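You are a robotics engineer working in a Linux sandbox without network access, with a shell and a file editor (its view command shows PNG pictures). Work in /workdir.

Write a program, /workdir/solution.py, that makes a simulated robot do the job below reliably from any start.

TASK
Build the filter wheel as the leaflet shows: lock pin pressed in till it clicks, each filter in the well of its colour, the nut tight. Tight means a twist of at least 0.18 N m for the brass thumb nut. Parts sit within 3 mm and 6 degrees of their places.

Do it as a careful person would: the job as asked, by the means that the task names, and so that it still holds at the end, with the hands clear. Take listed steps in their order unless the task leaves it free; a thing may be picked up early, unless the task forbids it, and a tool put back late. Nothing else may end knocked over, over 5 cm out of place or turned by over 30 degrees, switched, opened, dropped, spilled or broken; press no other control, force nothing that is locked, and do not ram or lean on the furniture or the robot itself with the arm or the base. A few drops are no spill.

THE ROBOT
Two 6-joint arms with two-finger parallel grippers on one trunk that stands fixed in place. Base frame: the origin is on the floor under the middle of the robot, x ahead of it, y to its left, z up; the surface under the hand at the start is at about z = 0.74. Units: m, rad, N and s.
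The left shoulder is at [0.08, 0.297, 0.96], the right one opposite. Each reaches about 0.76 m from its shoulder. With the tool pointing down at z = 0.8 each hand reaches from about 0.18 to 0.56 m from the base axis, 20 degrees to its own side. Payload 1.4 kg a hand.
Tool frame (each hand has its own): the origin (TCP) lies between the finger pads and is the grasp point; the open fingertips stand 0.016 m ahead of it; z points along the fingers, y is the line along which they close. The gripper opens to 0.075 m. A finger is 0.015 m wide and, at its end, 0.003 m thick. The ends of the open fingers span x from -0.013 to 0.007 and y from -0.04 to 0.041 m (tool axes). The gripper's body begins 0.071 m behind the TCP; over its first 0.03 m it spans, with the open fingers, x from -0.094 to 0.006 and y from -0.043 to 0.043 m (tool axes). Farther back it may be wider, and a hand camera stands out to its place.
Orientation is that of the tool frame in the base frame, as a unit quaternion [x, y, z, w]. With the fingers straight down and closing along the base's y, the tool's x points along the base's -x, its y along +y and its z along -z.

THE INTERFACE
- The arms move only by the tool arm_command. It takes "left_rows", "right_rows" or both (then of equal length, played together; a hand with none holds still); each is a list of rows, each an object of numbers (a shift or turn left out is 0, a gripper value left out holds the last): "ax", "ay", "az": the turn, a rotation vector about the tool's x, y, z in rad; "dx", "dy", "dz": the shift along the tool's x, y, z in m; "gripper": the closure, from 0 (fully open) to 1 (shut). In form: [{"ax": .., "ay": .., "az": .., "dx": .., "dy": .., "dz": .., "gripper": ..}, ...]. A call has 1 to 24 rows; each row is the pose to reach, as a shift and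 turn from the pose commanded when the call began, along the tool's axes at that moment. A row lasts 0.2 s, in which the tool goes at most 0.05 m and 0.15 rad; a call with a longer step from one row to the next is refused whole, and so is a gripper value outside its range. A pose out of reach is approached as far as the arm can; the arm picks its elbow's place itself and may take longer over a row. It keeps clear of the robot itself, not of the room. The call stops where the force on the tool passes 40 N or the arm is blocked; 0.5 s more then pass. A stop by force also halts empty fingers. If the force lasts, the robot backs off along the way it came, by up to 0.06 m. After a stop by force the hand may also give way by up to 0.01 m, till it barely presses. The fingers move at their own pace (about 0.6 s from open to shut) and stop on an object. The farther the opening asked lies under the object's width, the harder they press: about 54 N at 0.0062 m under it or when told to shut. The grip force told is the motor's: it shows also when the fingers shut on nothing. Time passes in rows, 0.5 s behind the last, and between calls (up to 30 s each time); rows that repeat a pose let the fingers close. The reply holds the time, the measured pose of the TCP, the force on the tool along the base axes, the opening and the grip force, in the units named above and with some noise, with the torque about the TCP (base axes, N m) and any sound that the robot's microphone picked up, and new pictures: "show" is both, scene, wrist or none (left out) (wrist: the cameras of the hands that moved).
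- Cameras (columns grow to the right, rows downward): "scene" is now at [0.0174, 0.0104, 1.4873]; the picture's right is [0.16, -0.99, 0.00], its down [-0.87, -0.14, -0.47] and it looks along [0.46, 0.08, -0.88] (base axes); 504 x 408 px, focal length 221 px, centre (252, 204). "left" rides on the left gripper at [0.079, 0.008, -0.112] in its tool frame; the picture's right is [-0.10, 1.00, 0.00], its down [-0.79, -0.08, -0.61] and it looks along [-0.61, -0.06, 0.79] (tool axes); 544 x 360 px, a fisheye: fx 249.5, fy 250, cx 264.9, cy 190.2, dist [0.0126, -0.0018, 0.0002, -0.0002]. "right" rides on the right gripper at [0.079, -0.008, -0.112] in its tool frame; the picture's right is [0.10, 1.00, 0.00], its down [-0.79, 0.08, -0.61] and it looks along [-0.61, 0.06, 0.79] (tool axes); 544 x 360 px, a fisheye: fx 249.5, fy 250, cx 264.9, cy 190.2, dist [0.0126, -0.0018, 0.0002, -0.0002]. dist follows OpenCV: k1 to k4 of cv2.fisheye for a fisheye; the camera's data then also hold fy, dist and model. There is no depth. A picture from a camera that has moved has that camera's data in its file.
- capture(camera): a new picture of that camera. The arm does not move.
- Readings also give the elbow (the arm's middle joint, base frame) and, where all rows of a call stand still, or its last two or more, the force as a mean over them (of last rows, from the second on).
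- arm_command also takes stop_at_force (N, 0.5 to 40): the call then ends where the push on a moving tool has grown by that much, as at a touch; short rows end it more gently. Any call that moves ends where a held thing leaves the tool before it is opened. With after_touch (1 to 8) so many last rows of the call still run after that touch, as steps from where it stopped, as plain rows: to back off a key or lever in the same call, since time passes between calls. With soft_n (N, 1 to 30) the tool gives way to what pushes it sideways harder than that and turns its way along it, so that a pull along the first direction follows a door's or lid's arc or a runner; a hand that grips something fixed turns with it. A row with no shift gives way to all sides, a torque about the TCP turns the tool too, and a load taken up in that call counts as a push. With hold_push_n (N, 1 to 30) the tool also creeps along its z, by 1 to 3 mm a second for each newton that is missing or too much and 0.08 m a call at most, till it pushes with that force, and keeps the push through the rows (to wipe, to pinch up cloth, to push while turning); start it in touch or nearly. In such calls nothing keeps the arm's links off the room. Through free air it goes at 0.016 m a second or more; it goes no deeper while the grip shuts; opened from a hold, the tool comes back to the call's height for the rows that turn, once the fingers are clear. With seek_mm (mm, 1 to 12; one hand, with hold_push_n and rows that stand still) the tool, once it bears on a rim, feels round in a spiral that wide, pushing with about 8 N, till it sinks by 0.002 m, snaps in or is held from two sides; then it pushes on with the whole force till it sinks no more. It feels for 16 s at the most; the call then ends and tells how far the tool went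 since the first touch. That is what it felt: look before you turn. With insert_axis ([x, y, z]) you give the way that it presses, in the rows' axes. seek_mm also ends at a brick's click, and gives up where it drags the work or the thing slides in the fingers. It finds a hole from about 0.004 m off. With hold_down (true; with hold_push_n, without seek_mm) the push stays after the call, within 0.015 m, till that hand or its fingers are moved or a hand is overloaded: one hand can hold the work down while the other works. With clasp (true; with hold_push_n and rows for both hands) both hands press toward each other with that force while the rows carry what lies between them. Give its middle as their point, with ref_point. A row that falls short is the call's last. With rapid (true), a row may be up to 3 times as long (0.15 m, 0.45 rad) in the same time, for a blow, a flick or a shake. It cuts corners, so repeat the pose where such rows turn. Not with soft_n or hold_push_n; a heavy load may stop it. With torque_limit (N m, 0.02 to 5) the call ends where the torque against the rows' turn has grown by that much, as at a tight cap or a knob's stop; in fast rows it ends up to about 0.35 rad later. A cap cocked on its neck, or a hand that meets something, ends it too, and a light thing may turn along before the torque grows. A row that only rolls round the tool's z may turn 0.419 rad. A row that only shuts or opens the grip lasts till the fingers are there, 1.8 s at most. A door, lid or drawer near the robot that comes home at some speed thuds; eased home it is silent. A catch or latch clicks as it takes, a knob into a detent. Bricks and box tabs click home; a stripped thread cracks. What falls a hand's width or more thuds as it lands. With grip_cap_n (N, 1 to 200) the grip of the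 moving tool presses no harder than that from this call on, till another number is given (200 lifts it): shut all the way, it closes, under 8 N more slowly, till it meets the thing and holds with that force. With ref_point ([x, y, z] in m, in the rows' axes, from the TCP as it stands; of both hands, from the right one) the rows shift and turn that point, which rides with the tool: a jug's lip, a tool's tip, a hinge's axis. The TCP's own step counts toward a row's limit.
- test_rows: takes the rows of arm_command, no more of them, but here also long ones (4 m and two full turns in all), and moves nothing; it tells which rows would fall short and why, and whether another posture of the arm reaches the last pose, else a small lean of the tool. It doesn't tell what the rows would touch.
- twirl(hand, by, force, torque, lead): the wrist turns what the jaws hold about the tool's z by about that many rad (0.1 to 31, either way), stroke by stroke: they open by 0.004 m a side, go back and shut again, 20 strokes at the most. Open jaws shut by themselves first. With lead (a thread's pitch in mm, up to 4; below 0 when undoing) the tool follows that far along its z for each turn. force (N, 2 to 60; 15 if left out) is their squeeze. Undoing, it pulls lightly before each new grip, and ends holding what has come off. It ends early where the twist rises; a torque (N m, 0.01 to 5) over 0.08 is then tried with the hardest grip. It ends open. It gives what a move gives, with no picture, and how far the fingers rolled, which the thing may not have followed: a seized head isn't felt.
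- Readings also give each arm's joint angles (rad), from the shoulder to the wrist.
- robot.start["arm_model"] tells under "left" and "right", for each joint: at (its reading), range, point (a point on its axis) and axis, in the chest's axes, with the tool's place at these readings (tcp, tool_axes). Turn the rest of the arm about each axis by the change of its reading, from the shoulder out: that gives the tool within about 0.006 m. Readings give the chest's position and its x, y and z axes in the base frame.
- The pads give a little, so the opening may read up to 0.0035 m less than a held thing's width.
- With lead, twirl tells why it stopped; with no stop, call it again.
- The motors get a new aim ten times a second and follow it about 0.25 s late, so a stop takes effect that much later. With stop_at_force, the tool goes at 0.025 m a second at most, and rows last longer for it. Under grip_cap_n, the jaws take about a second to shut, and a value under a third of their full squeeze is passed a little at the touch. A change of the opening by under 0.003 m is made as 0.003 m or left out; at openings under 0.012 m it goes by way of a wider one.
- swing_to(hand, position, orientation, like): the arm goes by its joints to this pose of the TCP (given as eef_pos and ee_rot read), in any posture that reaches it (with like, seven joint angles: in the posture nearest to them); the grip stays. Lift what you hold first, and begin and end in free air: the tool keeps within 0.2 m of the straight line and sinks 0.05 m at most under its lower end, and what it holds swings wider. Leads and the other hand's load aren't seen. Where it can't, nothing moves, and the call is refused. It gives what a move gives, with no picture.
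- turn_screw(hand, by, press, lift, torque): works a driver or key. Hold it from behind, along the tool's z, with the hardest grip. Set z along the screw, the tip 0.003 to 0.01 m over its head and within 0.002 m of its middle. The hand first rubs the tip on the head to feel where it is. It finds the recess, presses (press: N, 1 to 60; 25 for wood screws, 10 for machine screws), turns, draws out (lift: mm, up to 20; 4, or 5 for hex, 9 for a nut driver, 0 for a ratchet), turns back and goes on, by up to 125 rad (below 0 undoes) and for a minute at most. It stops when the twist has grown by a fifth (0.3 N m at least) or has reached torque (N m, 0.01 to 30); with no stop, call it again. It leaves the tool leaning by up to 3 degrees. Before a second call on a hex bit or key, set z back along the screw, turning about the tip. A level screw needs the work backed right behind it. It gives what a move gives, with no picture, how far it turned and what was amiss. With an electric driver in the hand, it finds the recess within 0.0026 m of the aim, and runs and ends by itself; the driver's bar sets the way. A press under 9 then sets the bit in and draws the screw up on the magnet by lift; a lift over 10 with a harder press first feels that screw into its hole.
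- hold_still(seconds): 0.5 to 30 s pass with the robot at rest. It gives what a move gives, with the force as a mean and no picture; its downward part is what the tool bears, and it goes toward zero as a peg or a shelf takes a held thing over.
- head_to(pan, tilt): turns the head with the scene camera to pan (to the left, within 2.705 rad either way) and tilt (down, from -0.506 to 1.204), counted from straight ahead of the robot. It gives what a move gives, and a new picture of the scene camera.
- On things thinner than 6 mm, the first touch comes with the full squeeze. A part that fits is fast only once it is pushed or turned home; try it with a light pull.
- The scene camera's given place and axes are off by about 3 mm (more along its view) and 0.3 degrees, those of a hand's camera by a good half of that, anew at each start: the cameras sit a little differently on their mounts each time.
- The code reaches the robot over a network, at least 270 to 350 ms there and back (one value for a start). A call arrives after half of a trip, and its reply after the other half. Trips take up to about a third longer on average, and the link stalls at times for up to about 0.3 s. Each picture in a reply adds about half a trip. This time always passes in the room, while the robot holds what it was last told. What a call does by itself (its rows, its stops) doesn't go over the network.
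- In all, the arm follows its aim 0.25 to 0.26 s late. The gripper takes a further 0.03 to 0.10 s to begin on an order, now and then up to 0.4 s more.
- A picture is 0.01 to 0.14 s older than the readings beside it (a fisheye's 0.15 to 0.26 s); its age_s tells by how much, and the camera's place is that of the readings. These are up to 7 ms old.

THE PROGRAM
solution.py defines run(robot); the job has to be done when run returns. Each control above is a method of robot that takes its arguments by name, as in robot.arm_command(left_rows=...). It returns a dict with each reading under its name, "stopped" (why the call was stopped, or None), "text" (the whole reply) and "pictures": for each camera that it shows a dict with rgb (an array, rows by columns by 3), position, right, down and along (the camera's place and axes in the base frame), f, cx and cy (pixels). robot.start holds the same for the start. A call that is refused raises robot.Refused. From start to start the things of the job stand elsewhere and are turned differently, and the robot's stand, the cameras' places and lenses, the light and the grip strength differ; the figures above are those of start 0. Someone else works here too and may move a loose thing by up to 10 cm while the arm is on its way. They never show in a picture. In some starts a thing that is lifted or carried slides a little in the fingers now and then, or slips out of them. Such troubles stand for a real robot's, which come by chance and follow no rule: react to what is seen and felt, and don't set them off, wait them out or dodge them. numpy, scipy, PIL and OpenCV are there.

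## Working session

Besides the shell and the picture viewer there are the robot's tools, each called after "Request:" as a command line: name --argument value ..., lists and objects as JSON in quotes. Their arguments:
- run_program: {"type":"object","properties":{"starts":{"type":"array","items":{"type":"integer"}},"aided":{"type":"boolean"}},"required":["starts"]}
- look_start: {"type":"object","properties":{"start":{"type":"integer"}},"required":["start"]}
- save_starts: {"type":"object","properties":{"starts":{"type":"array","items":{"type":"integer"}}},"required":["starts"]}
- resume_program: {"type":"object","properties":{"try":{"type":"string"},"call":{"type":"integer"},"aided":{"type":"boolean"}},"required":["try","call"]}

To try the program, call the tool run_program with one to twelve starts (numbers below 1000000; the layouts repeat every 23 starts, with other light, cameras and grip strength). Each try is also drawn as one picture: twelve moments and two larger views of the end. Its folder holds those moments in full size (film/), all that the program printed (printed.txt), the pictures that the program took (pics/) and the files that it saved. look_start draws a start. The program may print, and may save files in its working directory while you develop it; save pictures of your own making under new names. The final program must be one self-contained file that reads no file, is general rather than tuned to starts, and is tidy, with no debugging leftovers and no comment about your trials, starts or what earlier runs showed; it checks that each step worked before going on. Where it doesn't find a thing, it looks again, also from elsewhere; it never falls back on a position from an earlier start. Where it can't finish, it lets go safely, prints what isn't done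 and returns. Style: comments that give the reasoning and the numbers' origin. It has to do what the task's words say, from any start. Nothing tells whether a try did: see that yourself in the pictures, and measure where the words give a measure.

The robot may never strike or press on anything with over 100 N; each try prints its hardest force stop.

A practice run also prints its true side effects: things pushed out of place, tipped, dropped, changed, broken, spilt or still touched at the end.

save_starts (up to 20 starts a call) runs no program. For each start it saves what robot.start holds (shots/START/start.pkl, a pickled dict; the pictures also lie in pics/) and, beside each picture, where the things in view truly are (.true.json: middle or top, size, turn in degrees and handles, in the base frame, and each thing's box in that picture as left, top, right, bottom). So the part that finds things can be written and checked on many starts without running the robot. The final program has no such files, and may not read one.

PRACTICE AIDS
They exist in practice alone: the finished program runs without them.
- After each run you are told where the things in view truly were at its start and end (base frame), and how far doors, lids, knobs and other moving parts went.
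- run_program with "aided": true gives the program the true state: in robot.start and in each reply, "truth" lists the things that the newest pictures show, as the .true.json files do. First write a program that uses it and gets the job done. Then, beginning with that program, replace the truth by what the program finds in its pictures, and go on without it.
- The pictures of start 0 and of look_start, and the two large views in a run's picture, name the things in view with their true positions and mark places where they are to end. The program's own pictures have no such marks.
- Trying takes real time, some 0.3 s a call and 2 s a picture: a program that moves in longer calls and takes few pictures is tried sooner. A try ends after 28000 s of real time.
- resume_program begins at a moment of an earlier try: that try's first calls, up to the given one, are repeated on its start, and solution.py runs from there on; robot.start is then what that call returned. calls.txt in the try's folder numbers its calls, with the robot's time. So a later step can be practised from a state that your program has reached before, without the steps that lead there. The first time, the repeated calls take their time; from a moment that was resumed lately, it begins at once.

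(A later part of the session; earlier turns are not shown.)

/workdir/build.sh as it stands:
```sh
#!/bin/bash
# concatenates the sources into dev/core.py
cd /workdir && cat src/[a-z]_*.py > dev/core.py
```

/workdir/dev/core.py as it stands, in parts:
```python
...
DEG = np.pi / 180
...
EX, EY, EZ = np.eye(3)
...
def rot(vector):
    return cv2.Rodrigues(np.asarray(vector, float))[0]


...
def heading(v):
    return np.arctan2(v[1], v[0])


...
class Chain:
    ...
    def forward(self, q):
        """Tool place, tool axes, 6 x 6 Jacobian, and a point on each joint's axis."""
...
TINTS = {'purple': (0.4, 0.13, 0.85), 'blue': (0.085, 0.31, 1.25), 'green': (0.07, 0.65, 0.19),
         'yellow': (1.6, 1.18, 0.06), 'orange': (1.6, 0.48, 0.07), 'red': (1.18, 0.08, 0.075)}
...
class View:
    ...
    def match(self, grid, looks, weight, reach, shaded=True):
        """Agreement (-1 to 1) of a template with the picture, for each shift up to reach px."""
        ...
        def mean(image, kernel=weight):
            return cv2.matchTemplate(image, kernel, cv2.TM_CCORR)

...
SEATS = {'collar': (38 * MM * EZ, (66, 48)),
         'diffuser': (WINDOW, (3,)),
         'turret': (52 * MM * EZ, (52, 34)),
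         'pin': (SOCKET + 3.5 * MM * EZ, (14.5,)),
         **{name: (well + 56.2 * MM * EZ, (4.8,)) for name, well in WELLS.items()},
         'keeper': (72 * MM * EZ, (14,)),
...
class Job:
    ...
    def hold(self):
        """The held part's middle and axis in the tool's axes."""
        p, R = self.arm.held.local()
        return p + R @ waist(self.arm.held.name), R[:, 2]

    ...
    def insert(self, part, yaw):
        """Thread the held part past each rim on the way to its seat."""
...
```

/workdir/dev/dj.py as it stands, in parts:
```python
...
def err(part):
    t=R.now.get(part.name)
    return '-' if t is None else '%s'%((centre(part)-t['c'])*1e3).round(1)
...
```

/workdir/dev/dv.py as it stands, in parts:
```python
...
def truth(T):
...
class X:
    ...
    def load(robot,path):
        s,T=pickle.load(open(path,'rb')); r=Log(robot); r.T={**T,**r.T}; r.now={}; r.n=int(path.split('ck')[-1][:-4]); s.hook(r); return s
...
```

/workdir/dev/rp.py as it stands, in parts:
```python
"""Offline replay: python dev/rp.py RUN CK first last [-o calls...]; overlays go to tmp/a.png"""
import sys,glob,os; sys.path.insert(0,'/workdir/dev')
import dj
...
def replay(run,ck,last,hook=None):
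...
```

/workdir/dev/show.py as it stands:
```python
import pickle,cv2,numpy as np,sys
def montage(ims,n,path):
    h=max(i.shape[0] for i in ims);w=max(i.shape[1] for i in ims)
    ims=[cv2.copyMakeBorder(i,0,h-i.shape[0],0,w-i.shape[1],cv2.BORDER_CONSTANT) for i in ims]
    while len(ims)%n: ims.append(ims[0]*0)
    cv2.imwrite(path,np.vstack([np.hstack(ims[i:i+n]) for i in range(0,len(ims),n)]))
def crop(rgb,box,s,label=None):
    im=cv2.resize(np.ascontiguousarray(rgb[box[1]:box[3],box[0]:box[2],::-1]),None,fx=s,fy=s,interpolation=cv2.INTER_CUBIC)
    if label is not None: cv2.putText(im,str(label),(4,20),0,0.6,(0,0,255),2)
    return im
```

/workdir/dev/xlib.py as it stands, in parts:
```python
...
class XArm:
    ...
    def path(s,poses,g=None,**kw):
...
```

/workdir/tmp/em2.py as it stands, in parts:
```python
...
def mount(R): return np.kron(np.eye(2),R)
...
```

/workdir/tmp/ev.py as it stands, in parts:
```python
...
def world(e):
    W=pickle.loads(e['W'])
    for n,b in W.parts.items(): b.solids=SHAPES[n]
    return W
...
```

```bash
cd /workdir; export OMP_NUM_THREADS=1; ls runs/038_start2/ck*; cat > tmp/e10.py <<'E'
import sys; sys.path.insert(0,'/workdir/dev')
from rp import *
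run,ck,a,b=sys.argv[1],*map(int,sys.argv[2:5])
def hook(job,arm,R,p):
    if R.n>=a:
        h=arm.hand; part=arm.held
        pa=h.chain.forward(arm.aim)[0]; pq=h.chain.forward(h.q)[0]
        print(R.n,'q',h.q.round(2),'lag',((arm.aim-h.q)*1e3).round(0),((pa-pq)*1e3).round(1),'lamp',dj.err(job.lamp),'part',dj.err(part) if part else '','cam',(job.world.belief.x[h.camera.slot]*1e3).round(1),'hold',(job.hold()[0]*1e3).round(1) if part else '')
job,R=replay(run,ck,b,hook)
for a in job.arms: print(a.side,(job.world.belief.x[a.hand.slot].reshape(3,6)*1e3).round(1),(job.world.belief.x[a.hand.mount.slot]*1e3).round(1))
E
python tmp/e10.py 038_start2 301 302 325
```

```text
runs/038_start2/ck126.pkl
runs/038_start2/ck139.pkl
runs/038_start2/ck155.pkl
runs/038_start2/ck176.pkl
runs/038_start2/ck195.pkl
runs/038_start2/ck21.pkl
runs/038_start2/ck211.pkl
runs/038_start2/ck238.pkl
runs/038_start2/ck251.pkl
runs/038_start2/ck267.pkl
runs/038_start2/ck283.pkl
runs/038_start2/ck3.pkl
runs/038_start2/ck301.pkl
runs/038_start2/ck325.pkl
runs/038_start2/ck339.pkl
runs/038_start2/ck356.pkl
runs/038_start2/ck373.pkl
runs/038_start2/ck377.pkl
runs/038_start2/ck38.pkl
runs/038_start2/ck385.pkl
runs/038_start2/ck393.pkl
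runs/038_start2/ck404.pkl
runs/038_start2/ck419.pkl
runs/038_start2/ck55.pkl
runs/038_start2/ck85.pkl
runs/038_start2/ck98.pkl
304 q [-0.08  0.43  2.08 -0.13  1.61  0.12] lag [ -3.   6.   5. -13.   3.  -0.] [-0.  -1.7 -2.5] lamp [-1.7  1.4 -0.3] part  cam [-0.2  1.6  2.2  0.3  4.2 -1.6] hold 
305 q [-0.09  0.53  2.11 -0.26  1.61  0.12] lag [ -3.   7.   2. -10.   5.  -2.] [-0.1 -2.3 -2.3] lamp [-1.7  1.4 -0.3] part  cam [-0.2  1.6  2.2  0.3  4.2 -1.6] hold 
306 q [-0.09  0.61  2.13 -0.35  1.61  0.12] lag [-5.  1. -3. -0.  3. -2.] [ 0.5 -3.   0.2] lamp [-1.7  1.4 -0.3] part  cam [-0.2  1.6  2.2  0.2  4.2 -1.6] hold 
309 q [-0.09  0.61  2.13 -0.35  1.61  0.12] lag [-6.  2. -4. -1. -2. -2.] [ 1.4 -2.6  0.6] lamp [-1.7  1.4 -0.3] part [-5.5  2.4  0.7] cam [-0.2  1.6  2.2  0.2  4.1 -1.7] hold [ 0.8  0.  13.9]
310 q [-0.08  0.53  2.12 -0.25  1.62  0.12] lag [ -4. -10.  -8.   1.  -1.  -1.] [ 4.5 -2.2  6.8] lamp [-1.8  1.4 -0.3] part [-5.2  2.2  1.3] cam [-0.2  1.6  2.2  0.2  4.1 -1.7] hold [ 0.6  0.  13.8]
313 q [0.79 0.72 1.4  0.21 1.49 0.  ] lag [ -3.  15. -11.   3.  -2.  -8.] [ 2.2 -0.3 -4.6] lamp [-1.8  1.4 -0.3] part [-4.7 -1.8  1.6] cam [-0.2  1.6  2.2  0.2  4.1 -1.7] hold [ 0.5  0.1 13.6]
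314 q [ 0.79  0.76  1.4   0.19  1.48 -0.  ] lag [-4.  2. -4. -1.  6. -2.] [ 3.5 -1.5  0.5] lamp [-1.8  1.4 -0.3] part [-5.1 -2.5  1.4] cam [-0.2  1.6  2.2  0.2  4.  -1.7] hold [ 0.6  0.1 13.7]
315 q [0.79 0.77 1.42 0.15 1.49 0.  ] lag [-4. 31. 11. 23.  4. -5.] [ -5.5 -10.5 -24.3] lamp [-1.8  1.4 -0.3] part [-5.  -2.7  1.8] cam [-0.2  1.6  2.2  0.2  4.  -1.8] hold [ 0.8  0.1 13.8]
316 q [0.79 0.75 1.42 0.17 1.49 0.  ] lag [-6. -1. -4. -4.  3. -4.] [ 4.4 -1.3  2.8] lamp [-1.8  1.4 -0.3] part [-4.8 -2.5  1.7] cam [-0.2  1.6  2.2  0.2  4.  -1.8] hold [ 0.8  0.1 13.8]
317 q [ 0.79  0.76  1.43  0.14  1.49 -0.  ] lag [-5. 29. 13. 21.  7. -3.] [ -5.  -11.1 -23.9] lamp [-1.8  1.4 -0.3] part [-4.8 -1.9  1.5] cam [-0.1  1.6  2.2  0.2  3.9 -1.8] hold [ 0.9  0.1 13.9]
318 q [ 0.79  0.75  1.43  0.15  1.48 -0.  ] lag [-5.  4. -5. -7.  5. -2.] [ 4.6 -0.9  0.8] lamp [-1.8  1.5 -0.3] part [-4.3 -2.6  1. ] cam [-0.1  1.6  2.2  0.2  3.9 -1.8] hold [ 0.9  0.1 13.9]
319 q [ 0.79  0.76  1.45  0.11  1.49 -0.  ] lag [-6. 28. 19. 14.  5. -2.] [ -5.1 -11.2 -24.2] lamp [-1.8  1.5 -0.3] part [-4.9 -1.9  1.6] cam [-0.1  1.6  2.2  0.2  3.9 -1.8] hold [ 0.9  0.1 13.8]
320 q [0.79 0.73 1.46 0.13 1.49 0.  ] lag [-5.  3. -5. -7.  5. -3.] [ 4.5 -0.5  1.5] lamp [-1.8  1.5 -0.3] part [-4.9 -2.7  1.1] cam [-0.1  1.6  2.2  0.2  3.9 -1.8] hold [ 0.9  0.1 13.8]
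321 q [0.8  0.74 1.48 0.09 1.49 0.  ] lag [-6. 29. 15. 15.  4. -4.] [ -4.6 -10.7 -23.8] lamp [-1.8  1.5 -0.3] part [-5.4 -2.1  1.4] cam [-0.1  1.6  2.1  0.2  3.8 -1.9] hold [ 1.   0.1 13.8]
322 q [0.8  0.74 1.46 0.11 1.49 0.  ] lag [-5.  3. -9. -1.  1. -4.] [ 4.3 -0.6  1.7] lamp [-1.8  1.5 -0.3] part [-4.9 -2.5  1.1] cam [-0.1  1.6  2.1  0.2  3.8 -1.9] hold [ 1.   0.1 13.8]
323 q [0.8  0.75 1.48 0.08 1.49 0.  ] lag [-7. 28. 16. 18.  2. -7.] [ -4.9 -11.7 -24.6] lamp [-1.8  1.5 -0.3] part [-4.4 -2.   1.5] cam [-0.1  1.6  2.1  0.2  3.8 -1.9] hold [ 1.1  0.2 13.8]
324 q [ 0.79  0.72  1.48  0.09  1.49 -0.  ] lag [-6.  2. -2. -4.  3. -2.] [ 3.9 -1.8  0.4] lamp [-1.8  1.6 -0.3] part [-5.3 -2.   0.6] cam [-0.1  1.6  2.1  0.2  3.8 -1.9] hold [ 1.2  0.2 13.9]
325 q [ 0.79  0.74  1.5   0.06  1.49 -0.  ] lag [-6. 27. 17. 21.  3. -4.] [ -5.7 -11.5 -24. ] lamp [-1.8  1.6 -0.3] part [-4.7 -2.2  1.3] cam [-0.1  1.6  2.1  0.2  3.7 -1.9] hold [ 1.2  0.2 13.8]
left [[-10.9   9.   -2.5 -13.6 -26.2 -12.6]
 [  0.    0.4   0.2   2.2   0.8   0. ]
 [ -0.   -0.3   0.1  -0.2  -0.   -0. ]] [ -2.7   2.    2.3   0.7 -17.9   0. ]
right [[  7.6   2.2 -18.9  64.5  23.3 -50.4]
 [  0.1   1.    0.1  -0.6   0.8  -0. ]
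 [ -0.8  -1.    2.1  -2.5   1.7   0.3]] [11.9  2.1 -2.4  3.3 -8.9 -0. ]
```

```bash
cd /workdir; cat > tmp/st1.py <<'E'
import sys,glob,re,numpy as np
np.set_printoptions(linewidth=200,suppress=True,precision=1)
rows=[]
for pre in sys.argv[1:]:
  for d in sorted(glob.glob('/workdir/runs/%s_*'%pre)):
    cur=None; per={}
    for l in open(d+'/log.txt'):
        if l.startswith('STEP'): name=l.split()[1]
        if l.startswith(' grip'): side=l.split()[1]; first=True
        if l.startswith('  held'): lean=float(l.split()[3])
        m=re.match(r'  above #(\d+) bel \[([^]]*)\] t\d+ true \[([^]]*)\]',l)
        if m and first:
            first=False; b=np.array(m[2].split(),float); t=np.array(m[3].split(),float)
            if np.hypot(*b[:2])<15 and name!='pin': rows.append((name,side,lean,np.hypot(*b[:2]),np.hypot(*(t-b)[:2]),np.hypot(*t[:2]))); per.setdefault(side,[]).append(np.r_[b[:2],(t-b)[:2]])
    print(d[-11:],*['%s n%d lag %s sd %.1f | err rms %.1f'%(s[0],len(v),np.mean(v,0)[:2],np.std(v,0)[:2].mean(),np.sqrt(np.mean(np.sum(np.array(v)[:,2:]**2,1)))) for s,v in sorted(per.items())],sep='   ')
A=np.array([r[2:] for r in rows])
for lo,hi in((-60,5),(5,25),(25,35),(35,45),(45,70)):
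    m=(A[:,0]>lo)&(A[:,0]<=hi); print(lo,hi,m.sum(),'lag',np.percentile(A[m,1],[50,90,100]),'err',np.percentile(A[m,2],[50,90,100]),'tot',np.percentile(A[m,3],[50,90,100]))
E
python tmp/st1.py 035 038
```

```text
/035_start0   l n9 lag [-0.2 -0.6] sd 1.2 | err rms 0.8   r n3 lag [-0.3 -1.2] sd 0.2 | err rms 0.9
/035_start1   l n11 lag [-0.9 -0.9] sd 0.6 | err rms 0.8   r n1 lag [-0.1 -1.6] sd 0.0 | err rms 0.4
035_start11   l n3 lag [2.  1.9] sd 2.4 | err rms 1.1   r n10 lag [0.8 0.1] sd 1.2 | err rms 0.8
035_start12   l n10 lag [-0.6  0.7] sd 2.0 | err rms 0.7   r n2 lag [-4.1  0.6] sd 0.1 | err rms 1.1
035_start13   l n12 lag [ 1.4 -0.6] sd 1.6 | err rms 1.1
035_start15   l n3 lag [ 0.3 -2.7] sd 1.7 | err rms 0.4   r n9 lag [ 0.  -1.4] sd 0.8 | err rms 0.7
035_start16   l n6 lag [-0.2 -1.9] sd 1.2 | err rms 0.8   r n6 lag [-0.5 -0.4] sd 0.9 | err rms 0.7
035_start17   l n7 lag [-0.5 -2.2] sd 1.9 | err rms 0.7   r n5 lag [-0.4 -1.6] sd 0.8 | err rms 0.9
/035_start4   l n5 lag [-0.6 -2.5] sd 1.7 | err rms 1.3   r n7 lag [-0.8 -1. ] sd 0.9 | err rms 0.5
/035_start6   l n7 lag [-0.7 -1.3] sd 1.4 | err rms 0.8   r n5 lag [-0.5 -2.3] sd 1.0 | err rms 0.6
/035_start7   l n10 lag [1.1 0.1] sd 1.3 | err rms 0.9   r n2 lag [ 2.8 -0.5] sd 0.9 | err rms 1.3
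/035_start8   l n8 lag [-0.3 -0.3] sd 1.0 | err rms 0.7   r n4 lag [-0.6 -1.4] sd 0.9 | err rms 0.7
038_start10   l n6 lag [-0.7 -1.4] sd 1.1 | err rms 0.6   r n6 lag [-0.9 -1. ] sd 1.1 | err rms 0.8
038_start14   l n5 lag [-0.5 -2.3] sd 1.6 | err rms 0.8   r n7 lag [-0.5 -1.3] sd 0.6 | err rms 0.6
038_start18   l n8 lag [0.5 0.9] sd 1.1 | err rms 0.5   r n4 lag [0.3 1.9] sd 0.4 | err rms 0.8
038_start19   l n11 lag [-0.  -0.3] sd 1.1 | err rms 0.7   r n1 lag [-0.5 -1.7] sd 0.0 | err rms 2.0
/038_start2   l n10 lag [ 1.  -0.4] sd 1.0 | err rms 0.7   r n5 lag [ 3.8 -1. ] sd 1.2 | err rms 3.0
038_start20   l n8 lag [-0.1 -0.8] sd 0.9 | err rms 0.7   r n4 lag [-0.7 -1.4] sd 0.5 | err rms 1.2
038_start21   l n7 lag [ 1.7 -1.1] sd 1.0 | err rms 0.4   r n5 lag [ 1.8 -0.7] sd 1.0 | err rms 1.4
038_start22   l n6 lag [1.2 0.6] sd 0.8 | err rms 0.6   r n6 lag [1.2 0.2] sd 0.6 | err rms 0.7
/038_start3   l n5 lag [-0.4 -1.2] sd 1.4 | err rms 0.6   r n8 lag [ 1.5 -0.3] sd 0.8 | err rms 0.8
/038_start4   l n5 lag [-1.2 -2.9] sd 2.3 | err rms 1.3   r n7 lag [-0.5 -0.9] sd 1.0 | err rms 0.7
/038_start5   l n7 lag [ 1.2 -0.7] sd 1.2 | err rms 0.6   r n5 lag [ 0.8 -1. ] sd 0.9 | err rms 0.9
/038_start9   l n7 lag [1.3 0.2] sd 0.7 | err rms 0.7   r n5 lag [ 1.7 -0.3] sd 1.0 | err rms 0.8
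-60 5 58 lag [1.2 2.  2.5] err [0.7 1.1 1.5] tot [1.2 2.  3.2]
5 25 67 lag [1.7 3.7 7.7] err [0.7 1.2 2.1] tot [1.9 4.  7.2]
25 35 61 lag [1.6 6.1 8.5] err [0.6 1.  2.8] tot [2.  6.  7.9]
35 45 77 lag [1.7 2.9 9.2] err [0.7 1.3 5.2] tot [1.9 3.1 9.1]
45 70 30 lag [2.3 4.  7.8] err [0.8 1.3 3. ] tot [2.6 3.9 7.5]
```

```bash
cd /workdir; cat > tmp/st2.py <<'E'
import sys,glob,re,pickle; sys.path.insert(0,'/workdir/dev')
from dv import *
np.set_printoptions(linewidth=200,suppress=True,precision=1)
by={}
for pre in sys.argv[1:]:
  for d in sorted(glob.glob('/workdir/runs/%s_*'%pre)):
    st,rec=pickle.load(open(d+'/rec.pkl','rb')); lamp=truth(st['truth'])['lamp']
    for l in open(d+'/log.txt'):
        if l.startswith('STEP'): name=l.split()[1]
        if l.startswith(' grip'): side=l.split()[1]; first=True
        if l.startswith('  held'): lean=float(l.split()[3])
        m=re.match(r'  above #(\d+) bel \[([^]]*)\] t\d+ true \[([^]]*)\]',l)
        if m and first:
            first=False; b=np.array(m[2].split(),float)
            if np.hypot(*b[:2])<15:
                v=rot(lamp['yaw']*DEG*EZ)@b; a=heading(lamp['c']-np.array([.08,.297 if side=='left' else -.297,0])); v=rot(-a*EZ)@v
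                v[2]-=SEATS[name][1][0]+9
                by.setdefault((name if name not in TINTS else 'cell',side),[]).append(v)
for k,v in sorted(by.items()): print(k,len(v),np.mean(v,0),np.std(v,0))
E
python tmp/st2.py 035 038; ./L 038_start5 | awk '/^STEP turret/{f=1} /^STEP pin/{f=0} f' | sed -E 's/ +/ /g' | cut -c1-130
```

```text
035_start0 left 23 free 0.00..0.08 -0.02/124 0.23/123 0.35/120 0.37/117 0.04/117 -0.01/117 grip 54.2
035_start1 left 23 free 0.00..0.09 -0.10/148 0.31/147 0.44/143 0.01/143 -0.01/143 grip 60.0
035_start11 right 32 free 0.01..0.09 -0.05/13 0.19/11 0.14/11 0.10/11 0.25/10 0.31/8 0.54/5 -0.01/5 -0.02/5 grip 53.5
035_start12 left 36 free 0.00..0.09 -0.05/-29 0.24/-30 0.37/-33 -0.03/-33 -0.04/-33 grip 53.2
035_start13 left 23 free 0.01..0.10 -0.03/88 0.29/87 0.41/84 0.04/84 0.00/84 grip 53.7
035_start15 left 28 free -0.03..0.12 -0.02/-50 0.18/-51 0.26/-55 0.28/-58 0.31/-59 0.28/-60 0.26/-60 0.32/-60 0.41/-61 0.04/-61 -0.01/-61 grip 54.9
035_start16 left 24 free -0.01..0.10 -0.01/-110 0.24/-111 0.39/-114 -0.02/-115 -0.01/-115 grip 60.3
035_start17 left 23 free -0.01..0.08 -0.03/156 0.23/156 0.38/152 0.04/152 0.01/152 grip 58.1
035_start4 left 28 free 0.01..0.11 0.08/-35 0.69/-35 0.18/-35 0.00/-35 grip 57.9
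035_start6 left 33 free 0.00..0.10 -0.06/178 0.29/176 0.36/173 0.53/169 -0.01/169 -0.03/169 grip 55.2
035_start7 left 23 free 0.00..0.10 -0.04/-61 0.26/-62 0.35/-65 0.48/-68 -0.08/-68 -0.02/-68 grip 55.9
035_start8 left 23 free 0.01..0.10 -0.08/-12 0.21/-13 0.29/-15 0.33/-18 0.43/-21 0.03/-21 0.00/-21 grip 52.8
('cell', 'left') 69 [-1.1  0.6 -1.1] [0.9 0.8 1. ]
('cell', 'right') 78 [-1.   1.3 -1.7] [0.8 1.2 1.7]
('collar', 'left') 23 [-1.1 -1.2 -0.8] [1.8 0.6 1.5]
('collar', 'right') 1 [-2.2 -1.1 -0.6] [0. 0. 0.]
('diffuser', 'left') 24 [-0.5 -0.6 -0.1] [0.6 0.9 0.8]
('diffuser', 'right') 1 [0.6 0.1 1.3] [0. 0. 0.]
('keeper', 'left') 19 [-0.6  0.6 -0.3] [0.8 0.7 1.1]
('keeper', 'right') 6 [-0.4  1.9 -1.6] [0.4 1.6 1.3]
('nut', 'left') 7 [-0.4  1.2 -0.7] [0.6 0.8 0.9]
('nut', 'right') 17 [-0.6  1.2 -1.1] [0.6 1.  1.6]
('pin', 'left') 19 [-0.5 -0.4 -0.6] [0.8 0.9 0.8]
('pin', 'right') 5 [-0.9  0.1 -1.3] [0.4 1.4 1.1]
('turret', 'left') 24 [-4.6 -1.1 -7.3] [2.4 0.4 1.6]
('washer', 'left') 10 [0.6 0.6 1.5] [0.9 0.8 0.6]
('washer', 'right') 14 [1.6 1.3 2.1] [0.8 0.8 1.4]
STEP turret #38 err [-1. 3. -0.]
 grip left merit 3.1 tilt 0>0 to [0.44 0.12 0.81]
 held #45 lean -0 open 28.9 agr 0.78 err [ 0.4 3.8 -0.3] tilt 0 true 0
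 above #49 bel [ 2.1 -0. 55.1] t0 true [ 2.9 0.4 55. ] t0 agr 0.64 lamp -1.00
 lower #50 bel [ 1.1 -1.5 33.9] t1 true [ 1.7 -1.6 34. ] t1 agr 0.64 lamp 0.67
 confirm #51 lamp 0.66 [-0.2 3.4 -0.1]
 above #51 bel [ 0.9 -0.4 38.6] t0 true [ 0.9 -0.5 39. ] t0 agr 0.64 lamp 0.66
 lower #52 bel [ 0.1 -0.4 19.5] t0 true [ 0.9 -0.5 20. ] t0 agr 0.63 lamp 0.64
 above #52 bel [ 0.1 -0.4 19.5] t0 true [ 0.9 -0.5 20. ] t0 agr 0.63 lamp 0.64
 lower #53 bel [ 0.2 -0.3 -0.5] t0 true [ 0.7 -0.6 0. ] t0 agr 0.66 lamp 0.68
 seated turret True 0.60 #56 bel [ 0.1 -0.1 -0.2] t0 true [ 0.7 -0.6 0. ] t0 agr 0.63 lamp 0.68
```

```bash
cd /workdir; ./build.sh; wc -l dev/core.py src/*.py; ls runs | tail -5; cat solution.py | head -30
```

```text
  2055 dev/core.py
   171 src/a_geom.py
   215 src/b_shapes.py
   677 src/c_vision.py
   197 src/d_arm.py
   216 src/e_plan.py
   579 src/f_job.py
  4110 total
038_start22
038_start3
038_start4
038_start5
038_start9
import sys; sys.path.insert(0,'/workdir/dev')
from dj import *
def run(robot): go(robot)
```

```bash
cd /workdir; cat src/f_job.py
```

```text
# ---------------------------------------------------------------- the job

# Where each part's underside belongs, in the lamp's axes, and the heights above that (mm) at which
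# it has to pass a rim: the stud's end at 104 mm, the spindle's shoulder and the turret's hub at 86,
# the window's rim, the tab, and the wells' rings.
SEATS = {'collar': (38 * MM * EZ, (66, 48)),
         'diffuser': (WINDOW, (3,)),
         'turret': (52 * MM * EZ, (52, 34)),
         'pin': (SOCKET + 3.5 * MM * EZ, (14.5,)),
         **{name: (well + 56.2 * MM * EZ, (4.8,)) for name, well in WELLS.items()},
         'keeper': (72 * MM * EZ, (14,)),
         'washer': (87 * MM * EZ, (17,)),
         'nut': (102.5 * MM * EZ, (1.5,))}      # where it meets the thread
THREAD = 5.5 * MM       # from there down to the washer
# The leaflet's order, in stages: each is looked over before the next one covers it.
STAGES = [('collar', 'diffuser'), ('turret', 'pin', *WELLS), ('keeper', 'washer', 'nut')]
# The lead-ins take a part from about 2 mm off. If it stays on a rim, it is tried that far aside.
DODGES = [np.zeros(3)] * 2 + [polar(2 * MM, angle * DEG) for angle in (0, 180, 90, 270)]
# The pin meets the socket 10 mm above its seat. A light push sets it against the catch, at 5 mm.
SET_PUSH, SET_HEIGHT = 14, 8 * MM


class Job:
    def __init__(self, robot):
        self.robot, self.world = robot, World(robot.start)
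        self.arms = [Arm(robot, self.world, side) for side in ('left', 'right')]
        self.arm, self.parts = self.arms[0], self.world.parts
        self.lamp, self.done, self.clicked = self.parts['lamp'], set(), False

    def use(self, arm):
        """One arm works at a time; the other waits at its side."""
        for other in self.arms:
            if other is not arm and not other.held:
                self.arm = other
                other.park()
        self.arm = arm or next((other for other in self.arms if other.held), self.arm)
        return arm

    # ------------------------------------------------------------ finding things

    def overview(self):
        self.use(None)
        return self.world.head_view(self.robot.head_to(pan=0.15, tilt=1.0)['pictures']['scene'])

    def peer(self, point, distance, aside=0.0):
        """Look at a point with the nearer hand's camera, or the loaded one's; None if out of reach."""
        arms = [arm for arm in self.arms if arm.held] or self.arms
        for arm in sorted(arms, key=lambda arm: np.linalg.norm(point - arm.chain.shoulder)):
            pose = arm.vantage(point, distance, aside)
            if pose:
                self.use(arm).travel(*pose, opening=None if arm.held else 0.075, look=True)
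                return arm.view
        return None

    def lookouts(self, near):
        """(view, centre, reach) for a search: around a point, then with the head, then all over."""
        top, edge = self.world.table.pose()[0][2], self.parts['floor'].pose()[0][0]
        if near is not None:
            near = np.r_[near[:2], top]
            yield self.peer(near, 0.33), near, 0.13
        yield self.overview(), np.array([0.55, 0.1, top]), np.array([0.55 - edge, 0.6])
        for y, x in itertools.product((0.5, 0.28, 0.06, -0.16, -0.38), (edge + 0.1, edge + 0.32)):
            yield self.peer(np.array([x, y, top]), 0.33), np.array([x, y, top]), 0.13

    def locate(self, part):
        """Search for a part, and make sure of each find from close by."""
        self.done.discard(part.name)
        near = part.pose()[0] if part.known else None
        if part.known and part.name in SEATS and np.linalg.norm(self.offset(part)[:2]) < 0.03:
            if self.over_seat(part):
                return
        part.known, tried = False, []
        for view, centre, reach in self.lookouts(near):
            finds = self.world.search(view, part, centre, reach) if view else []
            for find in finds[:4]:
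                if find.score > 0.42 and all(np.linalg.norm((find.place - old)[:2]) > 0.025 for old in tried):
                    tried.append(find.place)
                    if self.inspect(part, find):
                        return
        raise Trouble(f'the {part.name} is nowhere to be seen')

    def over_seat(self, part):
        """A part lost over its seat may have dropped into it, or hang on the way there."""
        part.known = False
        view = self.peer(self.seat(part).middle, 0.2)
        if view is None:
            return False
        self.confirm(self.lamp)

        def shown(up):
            self.fix(part, up)
            return self.world.shows(view, part)

        heights = np.arange(-THREAD * (part.name == 'nut'), SEATS[part.name][1][0] * MM, 1.5 * MM)
        shown(max(heights, key=shown))
        self.world.belief.loosen(part.slot, part.loose)
        self.world.observe(view)
        return self.evident(view, part)

    def inspect(self, part, find):
        """Have a close look at a find. Tells whether the part's place is known after that."""
        world, distance = self.world, 0.2 + part.span
        world.lay(part, *find[1:])
        point = part.point(part.middle)
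        view = self.peer(point, distance)
        part.known = False
        finds = world.search(view, part, point, 0.04) if view else []
        if not finds or finds[0].score < 0.45:
            return False
        world.lay(part, *finds[0][1:])
        world.observe(view)
        if world.shows(view, part) < 0.55:
            part.known = False
            return False
        name = world.identify(view, part)
        if name != part.name:
            world.exchange(part, self.parts[name])
            return part.known
        if part.name == 'pin':
            world.face_pin(view)
        if finds[0].tilt or finds[0].place[2]:      # one view leaves its height or its axis in doubt
            for aside in (0.7, -0.7):
                self.peer(part.point(part.middle), distance, aside)
        return True

    def refresh(self):
        """Other things may have been moved, too: find them anew, to keep clear of them."""
        view = self.overview()
        for name, agreement in self.world.observe(view).items():
            if agreement < 0.4 and self.parts[name].parent is self.world.table and name != 'lamp':
                self.parts[name].known = False
        self.world.survey(view)

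    def confirm(self, part):
        # A thing as large as the lamp still agrees by half when it is 2 cm off.
        if self.arm.seen.get(part.name, 1) < (0.62 if part is self.lamp else 0.45):
            raise Lost(part)

    def mistaken(self, part, name):
        if name != part.name:
            self.world.exchange(part, self.parts[name])
            raise Trouble(f'that is the {name}, not the {part.name}')

    # ------------------------------------------------------------ carrying a part

    def seat(self, part, push=0):
        place, waistline = SEATS[part.name][0], waist(part.name)
        return Rest(self.lamp.point(place + waistline), 0.0, YAWS, waistline[2] - GRIPS[part.name].clear, push)

    def offset(self, part):
        """From its seat to the part, in the lamp's axes."""
        return (part.point(waist(part.name)) - self.seat(part).middle) @ self.lamp.pose()[1]

    def down(self, part):
        miss = self.offset(part)
        return np.linalg.norm(miss[:2]) < 2.6 * MM and miss[2] < (SET_HEIGHT if part.name == 'pin' else 2.2 * MM)

    def placed(self, part):
        return part.parent is self.lamp and self.down(part)

    def evident(self, view, part):
        # The diffuser only turns a yellow window white, and the nut hides most of the washer.
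        return self.world.shows(view, part) > (0.1 if part.name in PALE else 0.3)

    def seated(self, part):
        return self.placed(part) and self.evident(self.arm.view, part)

    def fix(self, part, up=0.0):
        """A seated part is one with the lamp from now on; only the turret's turn matters."""
        spin = heading(self.lamp.pose()[1].T @ part.pose()[1][:, 0])
        part.loose, part.known = spreads(1, 1, 1, 2), True
        part.put(self.lamp, SEATS[part.name][0] + up * EZ, rot(spin * EZ), spreads(0.3, 0.3, 0.2, 1))

    def clamp(self, part, stand):
        """Bring the open fingers to the pose that stand() gives, and shut them on the part."""
        arm = self.arm
        arm.send(arm.easing(*stand()), look=True)
        miss = stand()[0] - arm.hand.pose()[0]
        if np.linalg.norm(miss) > 2 * MM:
            arm.send(arm.easing(*stand()))
            if np.linalg.norm(stand()[0] - arm.hand.pose()[0]) > PLAY:
                arm.failed.append(stand())
                raise Lost(part)
        arm.stay(opening=0)
        # The pads give by up to 3.5 mm.
        if not -4.5 * MM < arm.hand.opening - GRIPS[part.name].width < 1.5 * MM:
            if part.name == 'collar' and -3 * MM < arm.hand.opening - GRIPS['nut'].width < 0:
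                self.mistaken(part, 'nut')
            raise Lost(part)
        self.world.grasp(part, arm.hand)
        arm.held = part

    def grip(self, part, leg):
        """Come down on a part, looking on the way whether it is still there."""
        arm, name = self.use(leg.arm), part.name

        def stand(up=0.0):
            axis, yaw = part.pose()[1][:, 2], leg.start_yaw
            if len(leg.start.yaws) == 1:
                yaw = heading(-axis * leg.start.tilt)
            p, R = tool_pose(leg.hold, part.point(waist(name)), axis_of(yaw, leg.start.tilt), yaw)
            return p + up * EZ, R

        arm.travel(*stand(0.06), opening=GRIPS[name].width + 2 * PLAY, look=True)
        self.confirm(part)
        self.mistaken(part, self.world.identify(arm.view, part))
        if np.linalg.norm(part.point(waist(name)) - leg.start.middle) > 15 * MM:
            raise Trouble(f'the {name} needs another grip')
        arm.send(arm.line(*stand(0.025)), look=True)
        self.confirm(part)
        self.clamp(part, stand)
        arm.stay(look=True)

    def hold(self):
        """The held part's middle and axis in the tool's axes."""
        p, R = self.arm.held.local()
        return p + R @ waist(self.arm.held.name), R[:, 2]

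    def lower(self, rows, p, R, force=2.5):
        """After these rows go on down to a pose, and bear on what is there. The joints keep
        shaking on the way, or their friction would lead the hand off the straight line."""
        arm = self.arm
        end = arm.pushing(arm.joints(p, R), -force * EZ)
        count = 5 + int(np.linalg.norm(arm.chain.forward(end)[0] - arm.chain.forward(rows[-1])[0]) / 0.008)
        descent = np.linspace(rows[-1], end, count + 1)[1:]
        descent[:-1] += 1.5 * np.outer((-1) ** np.arange(count - 1), Chain.STICK)
        arm.send(rows + list(descent), look=True)

    def push(self, force):
        """Push the held part down and slacken again, all in one call: a soft arm that is left far
        behind its aim counts as blocked. The jolt of the pin's click may stop the call."""
        arm = self.arm
        peak = arm.pushing(arm.hand.q, -force * EZ)
        try:
            arm.send([*np.linspace(arm.aim, peak, 10)[1:], peak, peak, *np.linspace(peak, arm.aim, 10)], look=True)
        except Trouble:
            if not (arm.held and 'snap' in arm.told):
                raise
        finally:
            self.clicked |= 'snap' in arm.told

    def release(self, play=PLAY):
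        """Slacken first: a tense arm would jump when the jaws open."""
        arm = self.arm
        arm.send(arm.paced([arm.hand.q], 0.02))
        part = arm.let_go()
        arm.stay(opening=GRIPS[part.name].width + 2 * play)
        return part

    def set_down(self, rest, yaw):
        """Put the held part on the table."""
        arm, part = self.arm, self.arm.held

        def over(up):
            return tool_pose(self.hold(), rest.middle + up * EZ, axis_of(yaw, rest.tilt), yaw)

        arm.travel(*over(0.025), look=True)
        self.lower(arm.easing(*over(3 * MM)), *over(0), force=1.5)
        self.release()
        place = part.point(waist(part.name)) * [1, 1, 0]
        self.world.lay(part, place, heading(part.pose()[1][:, 0]) if rest.tilt == 0 else yaw, rest.tilt)
        # A part on its side would roll far at a touch: it comes to rest between the fingers first.
        arm.stay(opening=GRIPS[part.name].width + 4 * PLAY if rest.tilt else None, look=True)
        arm.rise(0.05, look=True)

    def put_away(self):
        """Put the held part on a free spot, in whichever way the present grip allows."""
        arm, name = self.arm, self.arm.held.name
        planner, options = Planner([arm], arm.held), []
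        for spot in itertools.islice(planner.spots(arm.hand.pose()[0]), 12):
            for tilt in (90, -90) if name == 'pin' else (0, 90, -90, 180):
                rest = Rest(spot + underside(name, abs(tilt) * DEG) * EZ, tilt * DEG, YAWS, 0)
                stance = planner.stance(arm, self.hold(), rest)
                options += [(stance[0] - abs(tilt) / 90, rest, stance[1])] if stance else []
        if not options:
            raise Trouble(f'there is no place to put the {name} down')
        self.set_down(*max(options, key=lambda option: option[0])[1:])

    def insert(self, part, yaw):
        """Thread the held part past each rim on the way to its seat."""
        arm, gates = self.arm, np.array(SEATS[part.name][1]) * MM

        def over(up, aside=np.zeros(3)):
            return tool_pose(self.hold(), self.seat(part).middle + up * EZ + aside, EZ, yaw)

        arm.travel(*over(gates[0] + 0.022), look=True)
        self.confirm(self.lamp)
        for gate in gates:
            for dodge in DODGES:
                arm.send(arm.easing(*over(gate + 9 * MM, dodge)), look=True)
                self.confirm(self.lamp)
                self.lower(arm.easing(*over(gate + 0.5 * MM, dodge)), *over(max(gate - 6 * MM, 0), dodge))
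                miss = self.offset(part)
                if miss[2] < max(gate - 2.4 * MM, 2.2 * MM) and np.linalg.norm(miss[:2]) < 5 * MM:
                    break
            else:
                arm.failed.append(over(0))
                raise Trouble(f'the {part.name} stays on a rim')
        if part.name == 'pin':
            # The turret turns along with the pin, so the socket can only be missed along that arc.
            for dodge in np.outer((0, 0, 1.5, -1.5, 3, -3, 0), self.lamp.pose()[1][:, 1] * MM):
                self.lower(arm.easing(*over(12 * MM, dodge)), *over(6 * MM, dodge))
                self.push(SET_PUSH)
                if self.offset(part)[2] < SET_HEIGHT:
                    return
            raise Trouble('the pin misses the socket')
        if gates[-1] > 6 * MM:
            self.lower(arm.line(*over(2 * MM), stride=0.008), *over(0))
        if self.offset(part)[2] > 2.2 * MM:     # cocked on the spindle, perhaps
            self.push(6)
        if self.offset(part)[2] > 2.2 * MM:
            arm.failed.append(over(0))
            raise Trouble(f'the {part.name} does not go down')

    def leave(self, up=0.0):
        """Let go of a part on the lamp, and see that it stays there."""
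        part = self.release()
        self.fix(part, up)
        self.arm.rise(0.045, look=True)
        if not self.seated(part):
            raise Lost(part)
        self.fix(part, up)

    def slide(self, part, way, force=6):
        """Draw a part over the table with a fingertip on its top."""
        arm, R, shift = way
        tip = R @ lowest(hull(0), R)
        self.use(arm).travel(crown(part) - tip + 0.05 * EZ, R, opening=0.06, look=True)
        self.confirm(part)
        arm.send(arm.line(crown(part) - tip + 0.025 * EZ, R), look=True)
        self.confirm(part)
        arm.stay(opening=0)
        before = crown(part)
        p = before - tip
        self.lower(arm.easing(p + 3 * MM * EZ, R), p, R, force)
        arm.send(arm.paced([arm.pushing(q, -force * EZ) for q in arm.straight((p, R), (p + shift, R))], 0.006))
        # The part has come all the way, or the fingertip has skidded off it.
        way = (arm.hand.pose()[0] - p) * [1, 1, 0]
        arm.rise(0.04)
        part.known = False
        arm.stay(opening=0.06, look=True)
        part.known, origin = True, part.p

        def shown(share):
            part.p = origin + share * way
            return self.world.shows(arm.view, part)

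        shown(max(np.linspace(0, 1.1, 23), key=shown))
        self.world.belief.loosen(part.slot, part.loose)
        arm.seen = self.world.observe(arm.view)
        if np.linalg.norm(crown(part) - before) < np.linalg.norm(shift) / 3:
            arm.failed.append((before, R))
        self.confirm(part)

    def bring(self, part):
        """Take a part one leg of its way to its seat."""
        is_pin = part.name == 'pin'
        if is_pin and part.pose()[1][2, 2] < 0.5 and self.peer(part.point(part.middle), 0.2):
            self.confirm(part)
            self.world.face_pin(self.arm.view)
        planner, seat = Planner(self.arms, part), self.seat(part, SET_PUSH * is_pin)
        leg = planner.route(seat) or planner.route(seat, brush=2.5 * MM)
        if leg is None:
            way = planner.slide(seat)
            if way is None:
                print(f'No hand gets at the {part.name}.')
                raise Lost(part)
            self.slide(part, way)
            return
        self.grip(part, leg)
        self.arm.rise(0.03, look=True)
        if leg.end is seat:
            self.insert(part, leg.end_yaw)
            self.leave(self.offset(part)[2] * is_pin)
        else:
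            self.set_down(leg.end, leg.end_yaw)

    # ------------------------------------------------------------ working on a seated part

    def lock_pin(self):
        """Take the pin anew, from as straight above as can be: a leaning hand is too soft for the
        push. Push harder and harder, till it clicks."""
        pin = self.parts['pin']
        # Before the catch the pin stands 5 mm high, and the pictures tell that to 2 mm.
        if self.offset(pin)[2] < (3 * MM if self.clicked else 0):
            return
        rest = self.seat(pin, 35)
        rest = rest._replace(middle=pin.point(waist('pin')), depth=rest.depth - 2 * MM)     # it may slide in the jaws
        leg = Planner(self.arms, pin).leg([rest], [rest], upright=3)
        if leg is None:
            raise Trouble('no hand can press the pin')
        self.grip(pin, leg)
        self.clicked = False
        for force in range(19, 50, 5):
            self.push(force)
            if self.clicked:
                self.push(SET_PUSH)     # the click comes a little short of the stop
                if self.offset(pin)[2] < 3 * MM:
                    return self.leave()
                break
        self.leave(self.offset(pin)[2])
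        raise Trouble('the pin is not locked')

    def turner(self, part):
        """Hover over a part on the spindle. Gives the range of yaw in which the hand can turn it,
        and the hand's pose as a function of the yaw and the part's height over its seat."""
        arm, hold, low, high = Planner(self.arms, part).sweep(self.seat(part))
        self.use(arm)
        return low, high, lambda yaw, up: tool_pose(hold, self.seat(part).middle + up * EZ, EZ, yaw)

    def arc(self, stand, up, first, last, stride):
        yaws = np.linspace(first, last, 2 + int(abs(last - first) / 0.1))[1:]
        return self.arm.paced([self.arm.joints(*stand(yaw, up)) for yaw in yaws], stride)

    def align_turret(self):
        """Turn the turret by its hub till the tab's hole is over the socket: 0.4 degrees is 0.6 mm."""
        turret = self.parts['turret']

        def miss():
            return -heading(self.lamp.pose()[1].T @ turret.pose()[1][:, 0])

        for _ in range(8):
            if abs(miss()) < 0.4 * DEG:
                return
            low, high, stand = self.turner(turret)
            arm, turn = self.arm, np.clip(miss(), low - high + 0.1, high - low - 0.1)
            yaw, last = (low + high - turn) / 2, abs(turn - miss()) < 1e-6
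            arm.travel(*stand(yaw, 0.03), opening=GRIPS['turret'].width + 2 * PLAY, look=True)
            self.confirm(self.lamp)
            self.clamp(turret, lambda: stand(yaw, 0))
            for _ in range(4):
                arm.send(self.arc(stand, 0, yaw, yaw + turn, 0.025), look=True)
                yaw, turn = yaw + turn, miss()
                if not last or abs(turn) < 0.2 * DEG or abs(turn) > 0.1:
                    break
            self.fix(self.release())
            arm.rise(0.04, look=True)
        raise Trouble('the tab does not come over the socket')

    def tighten_nut(self):
        """Run the nut down, stroke by stroke, and tighten it.

        The wrist's friction reads as up to 0.1 N m, so a reading of 0.28 proves the 0.18 asked for.
        The aim is a reading of 0.36, well short of where the pads slip on the knurl. A finger
        that catches on something reads the same, so a second, fresh grip has to bear it out."""
        nut = self.parts['nut']
        low, high, stand = self.turner(nut)
        arm, turned, proofs = self.arm, 0.0, 0
        # The fingers open wide, to stay off the washer on their way back.
        arm.travel(*stand(high, 0.03), opening=GRIPS['nut'].width + 4 * PLAY, look=True)
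        self.confirm(self.lamp)

        def twist():
            return arm.reply[arm.side + '_ft_torque'][2]

        # The thread has a pitch of 1 mm, so about 6 turns are expected.
        while turned < 10 * 2 * np.pi:
            up = self.offset(nut)[2]
            self.clamp(nut, lambda: stand(high, up))
            if not proofs:
                stride = 0.02 if up < 1.5 * MM - THREAD else 0.04
                arm.send(self.arc(stand, up, high, low + 0.3 * (high - low > 1), stride), torque_limit=0.2)
            middle = (low + high) / 2
            yaw, most = middle + wrap(heading(arm.hand.pose()[1][:, 1]) - np.pi / 2 - middle), twist()
            for _ in range(14 if proofs or most > 0.13 or arm.reply['stopped'] else 0):
                if most > 0.36 or yaw < low:
                    break
                arm.send(self.arc(stand, up, yaw, yaw - 2.5 * DEG, 0.02))
                yaw, most = yaw - 2.5 * DEG, max(most, twist())
            turned, proofs = turned + max(high - yaw, 0.5), (proofs + 1) * (most > 0.28)
            self.release(2 * PLAY)
            self.fix(nut, max(up - (high - yaw) / (2 * np.pi) * MM, -THREAD))
            if proofs == 2:
                arm.rise(0.045, look=True)
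                return
            arm.send(self.arc(stand, up, yaw, high, 0.04))
        raise Trouble('the nut does not get tight')

    # ------------------------------------------------------------ the whole

    def advance(self, part):
        """Do the next thing that this part needs."""
        for needed in (self.lamp, part):
            if not needed.known:
                self.locate(needed)
        if not self.placed(part):
            if part.name == 'pin':
                self.clicked = False
                self.align_turret()
            self.bring(part)
            return
        if part.name == 'pin':
            self.lock_pin()
        if part.name == 'nut':
            self.tighten_nut()
        self.done.add(part.name)

    def look_over(self, parts):
        for aside in (0, 0.7, -0.7):
            if parts and self.peer(self.lamp.point(60 * MM * EZ), 0.24, aside):
                self.confirm(self.lamp)
                parts = [part for part in parts if not self.seated(part)]
        if parts:
            raise Lost(parts[0])

    def withdraw(self):
        """Slacken the arm, and take the hand up from whatever it touches. A part in its seat stays."""
        arm = self.arm
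        if arm.parked:
            return
        if arm.held and self.lamp.known and self.down(arm.held):
            part = self.release()
            self.fix(part, self.offset(part)[2] * (part.name in ('pin', 'nut')))
        arm.send(arm.paced([arm.hand.q], 0.02))
        if not arm.held and arm.reply[arm.side + '_finger_force'] > 3:
            arm.stay(opening=arm.hand.opening + 2 * PLAY)
        arm.rise(0.04, look=True)

    def recover(self, trouble):
        """After a mishap: get the hand free and empty, and find what has gone astray."""
        lost = trouble.part if isinstance(trouble, Lost) else None
        self.withdraw()
        if lost is self.lamp:
            self.locate(lost)
        if self.arm.held:
            self.put_away()
        if lost and lost is not self.lamp:
            self.locate(lost)
        self.refresh()

    def build(self):
        self.world.survey(self.overview())
        for stage in STAGES:
            self.complete([self.parts[name] for name in stage])
        self.use(None)

    def complete(self, parts):
        """Work on the first part that is not done, till all are; a part gets up to 16 steps."""
        trouble, steps = None, Counter()
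        while True:
            part = next((part for part in parts if part.name not in self.done), None)
            steps[part] += 1
            if steps[part] > 16:
                raise Trouble(str(trouble or 'it takes too many steps'))
            try:
                if trouble:
                    self.recover(trouble)
                    trouble = None
                elif part:
                    self.advance(part)
                else:
                    return self.look_over(parts)
            except (Trouble, self.robot.Refused) as error:
                trouble = error
                print('Setback:', error)

    def give_up(self):
        """Leave with the hands empty and clear, as far as that can be done."""
        def unload():
            if self.arm.held:
                self.put_away()

        for step in (self.withdraw, unload, lambda: self.use(None)):
            try:
                step()
            except (Trouble, self.robot.Refused) as error:
                print('Setback:', error)


def run(robot):
    job = Job(robot)
    try:
        job.build()
        print('The filter wheel is built.')
    except (Trouble, robot.Refused) as error:
        job.give_up()
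        print(f'Stopped: {error}. Not done:', ', '.join(name for name in SEATS if name not in job.done))
```

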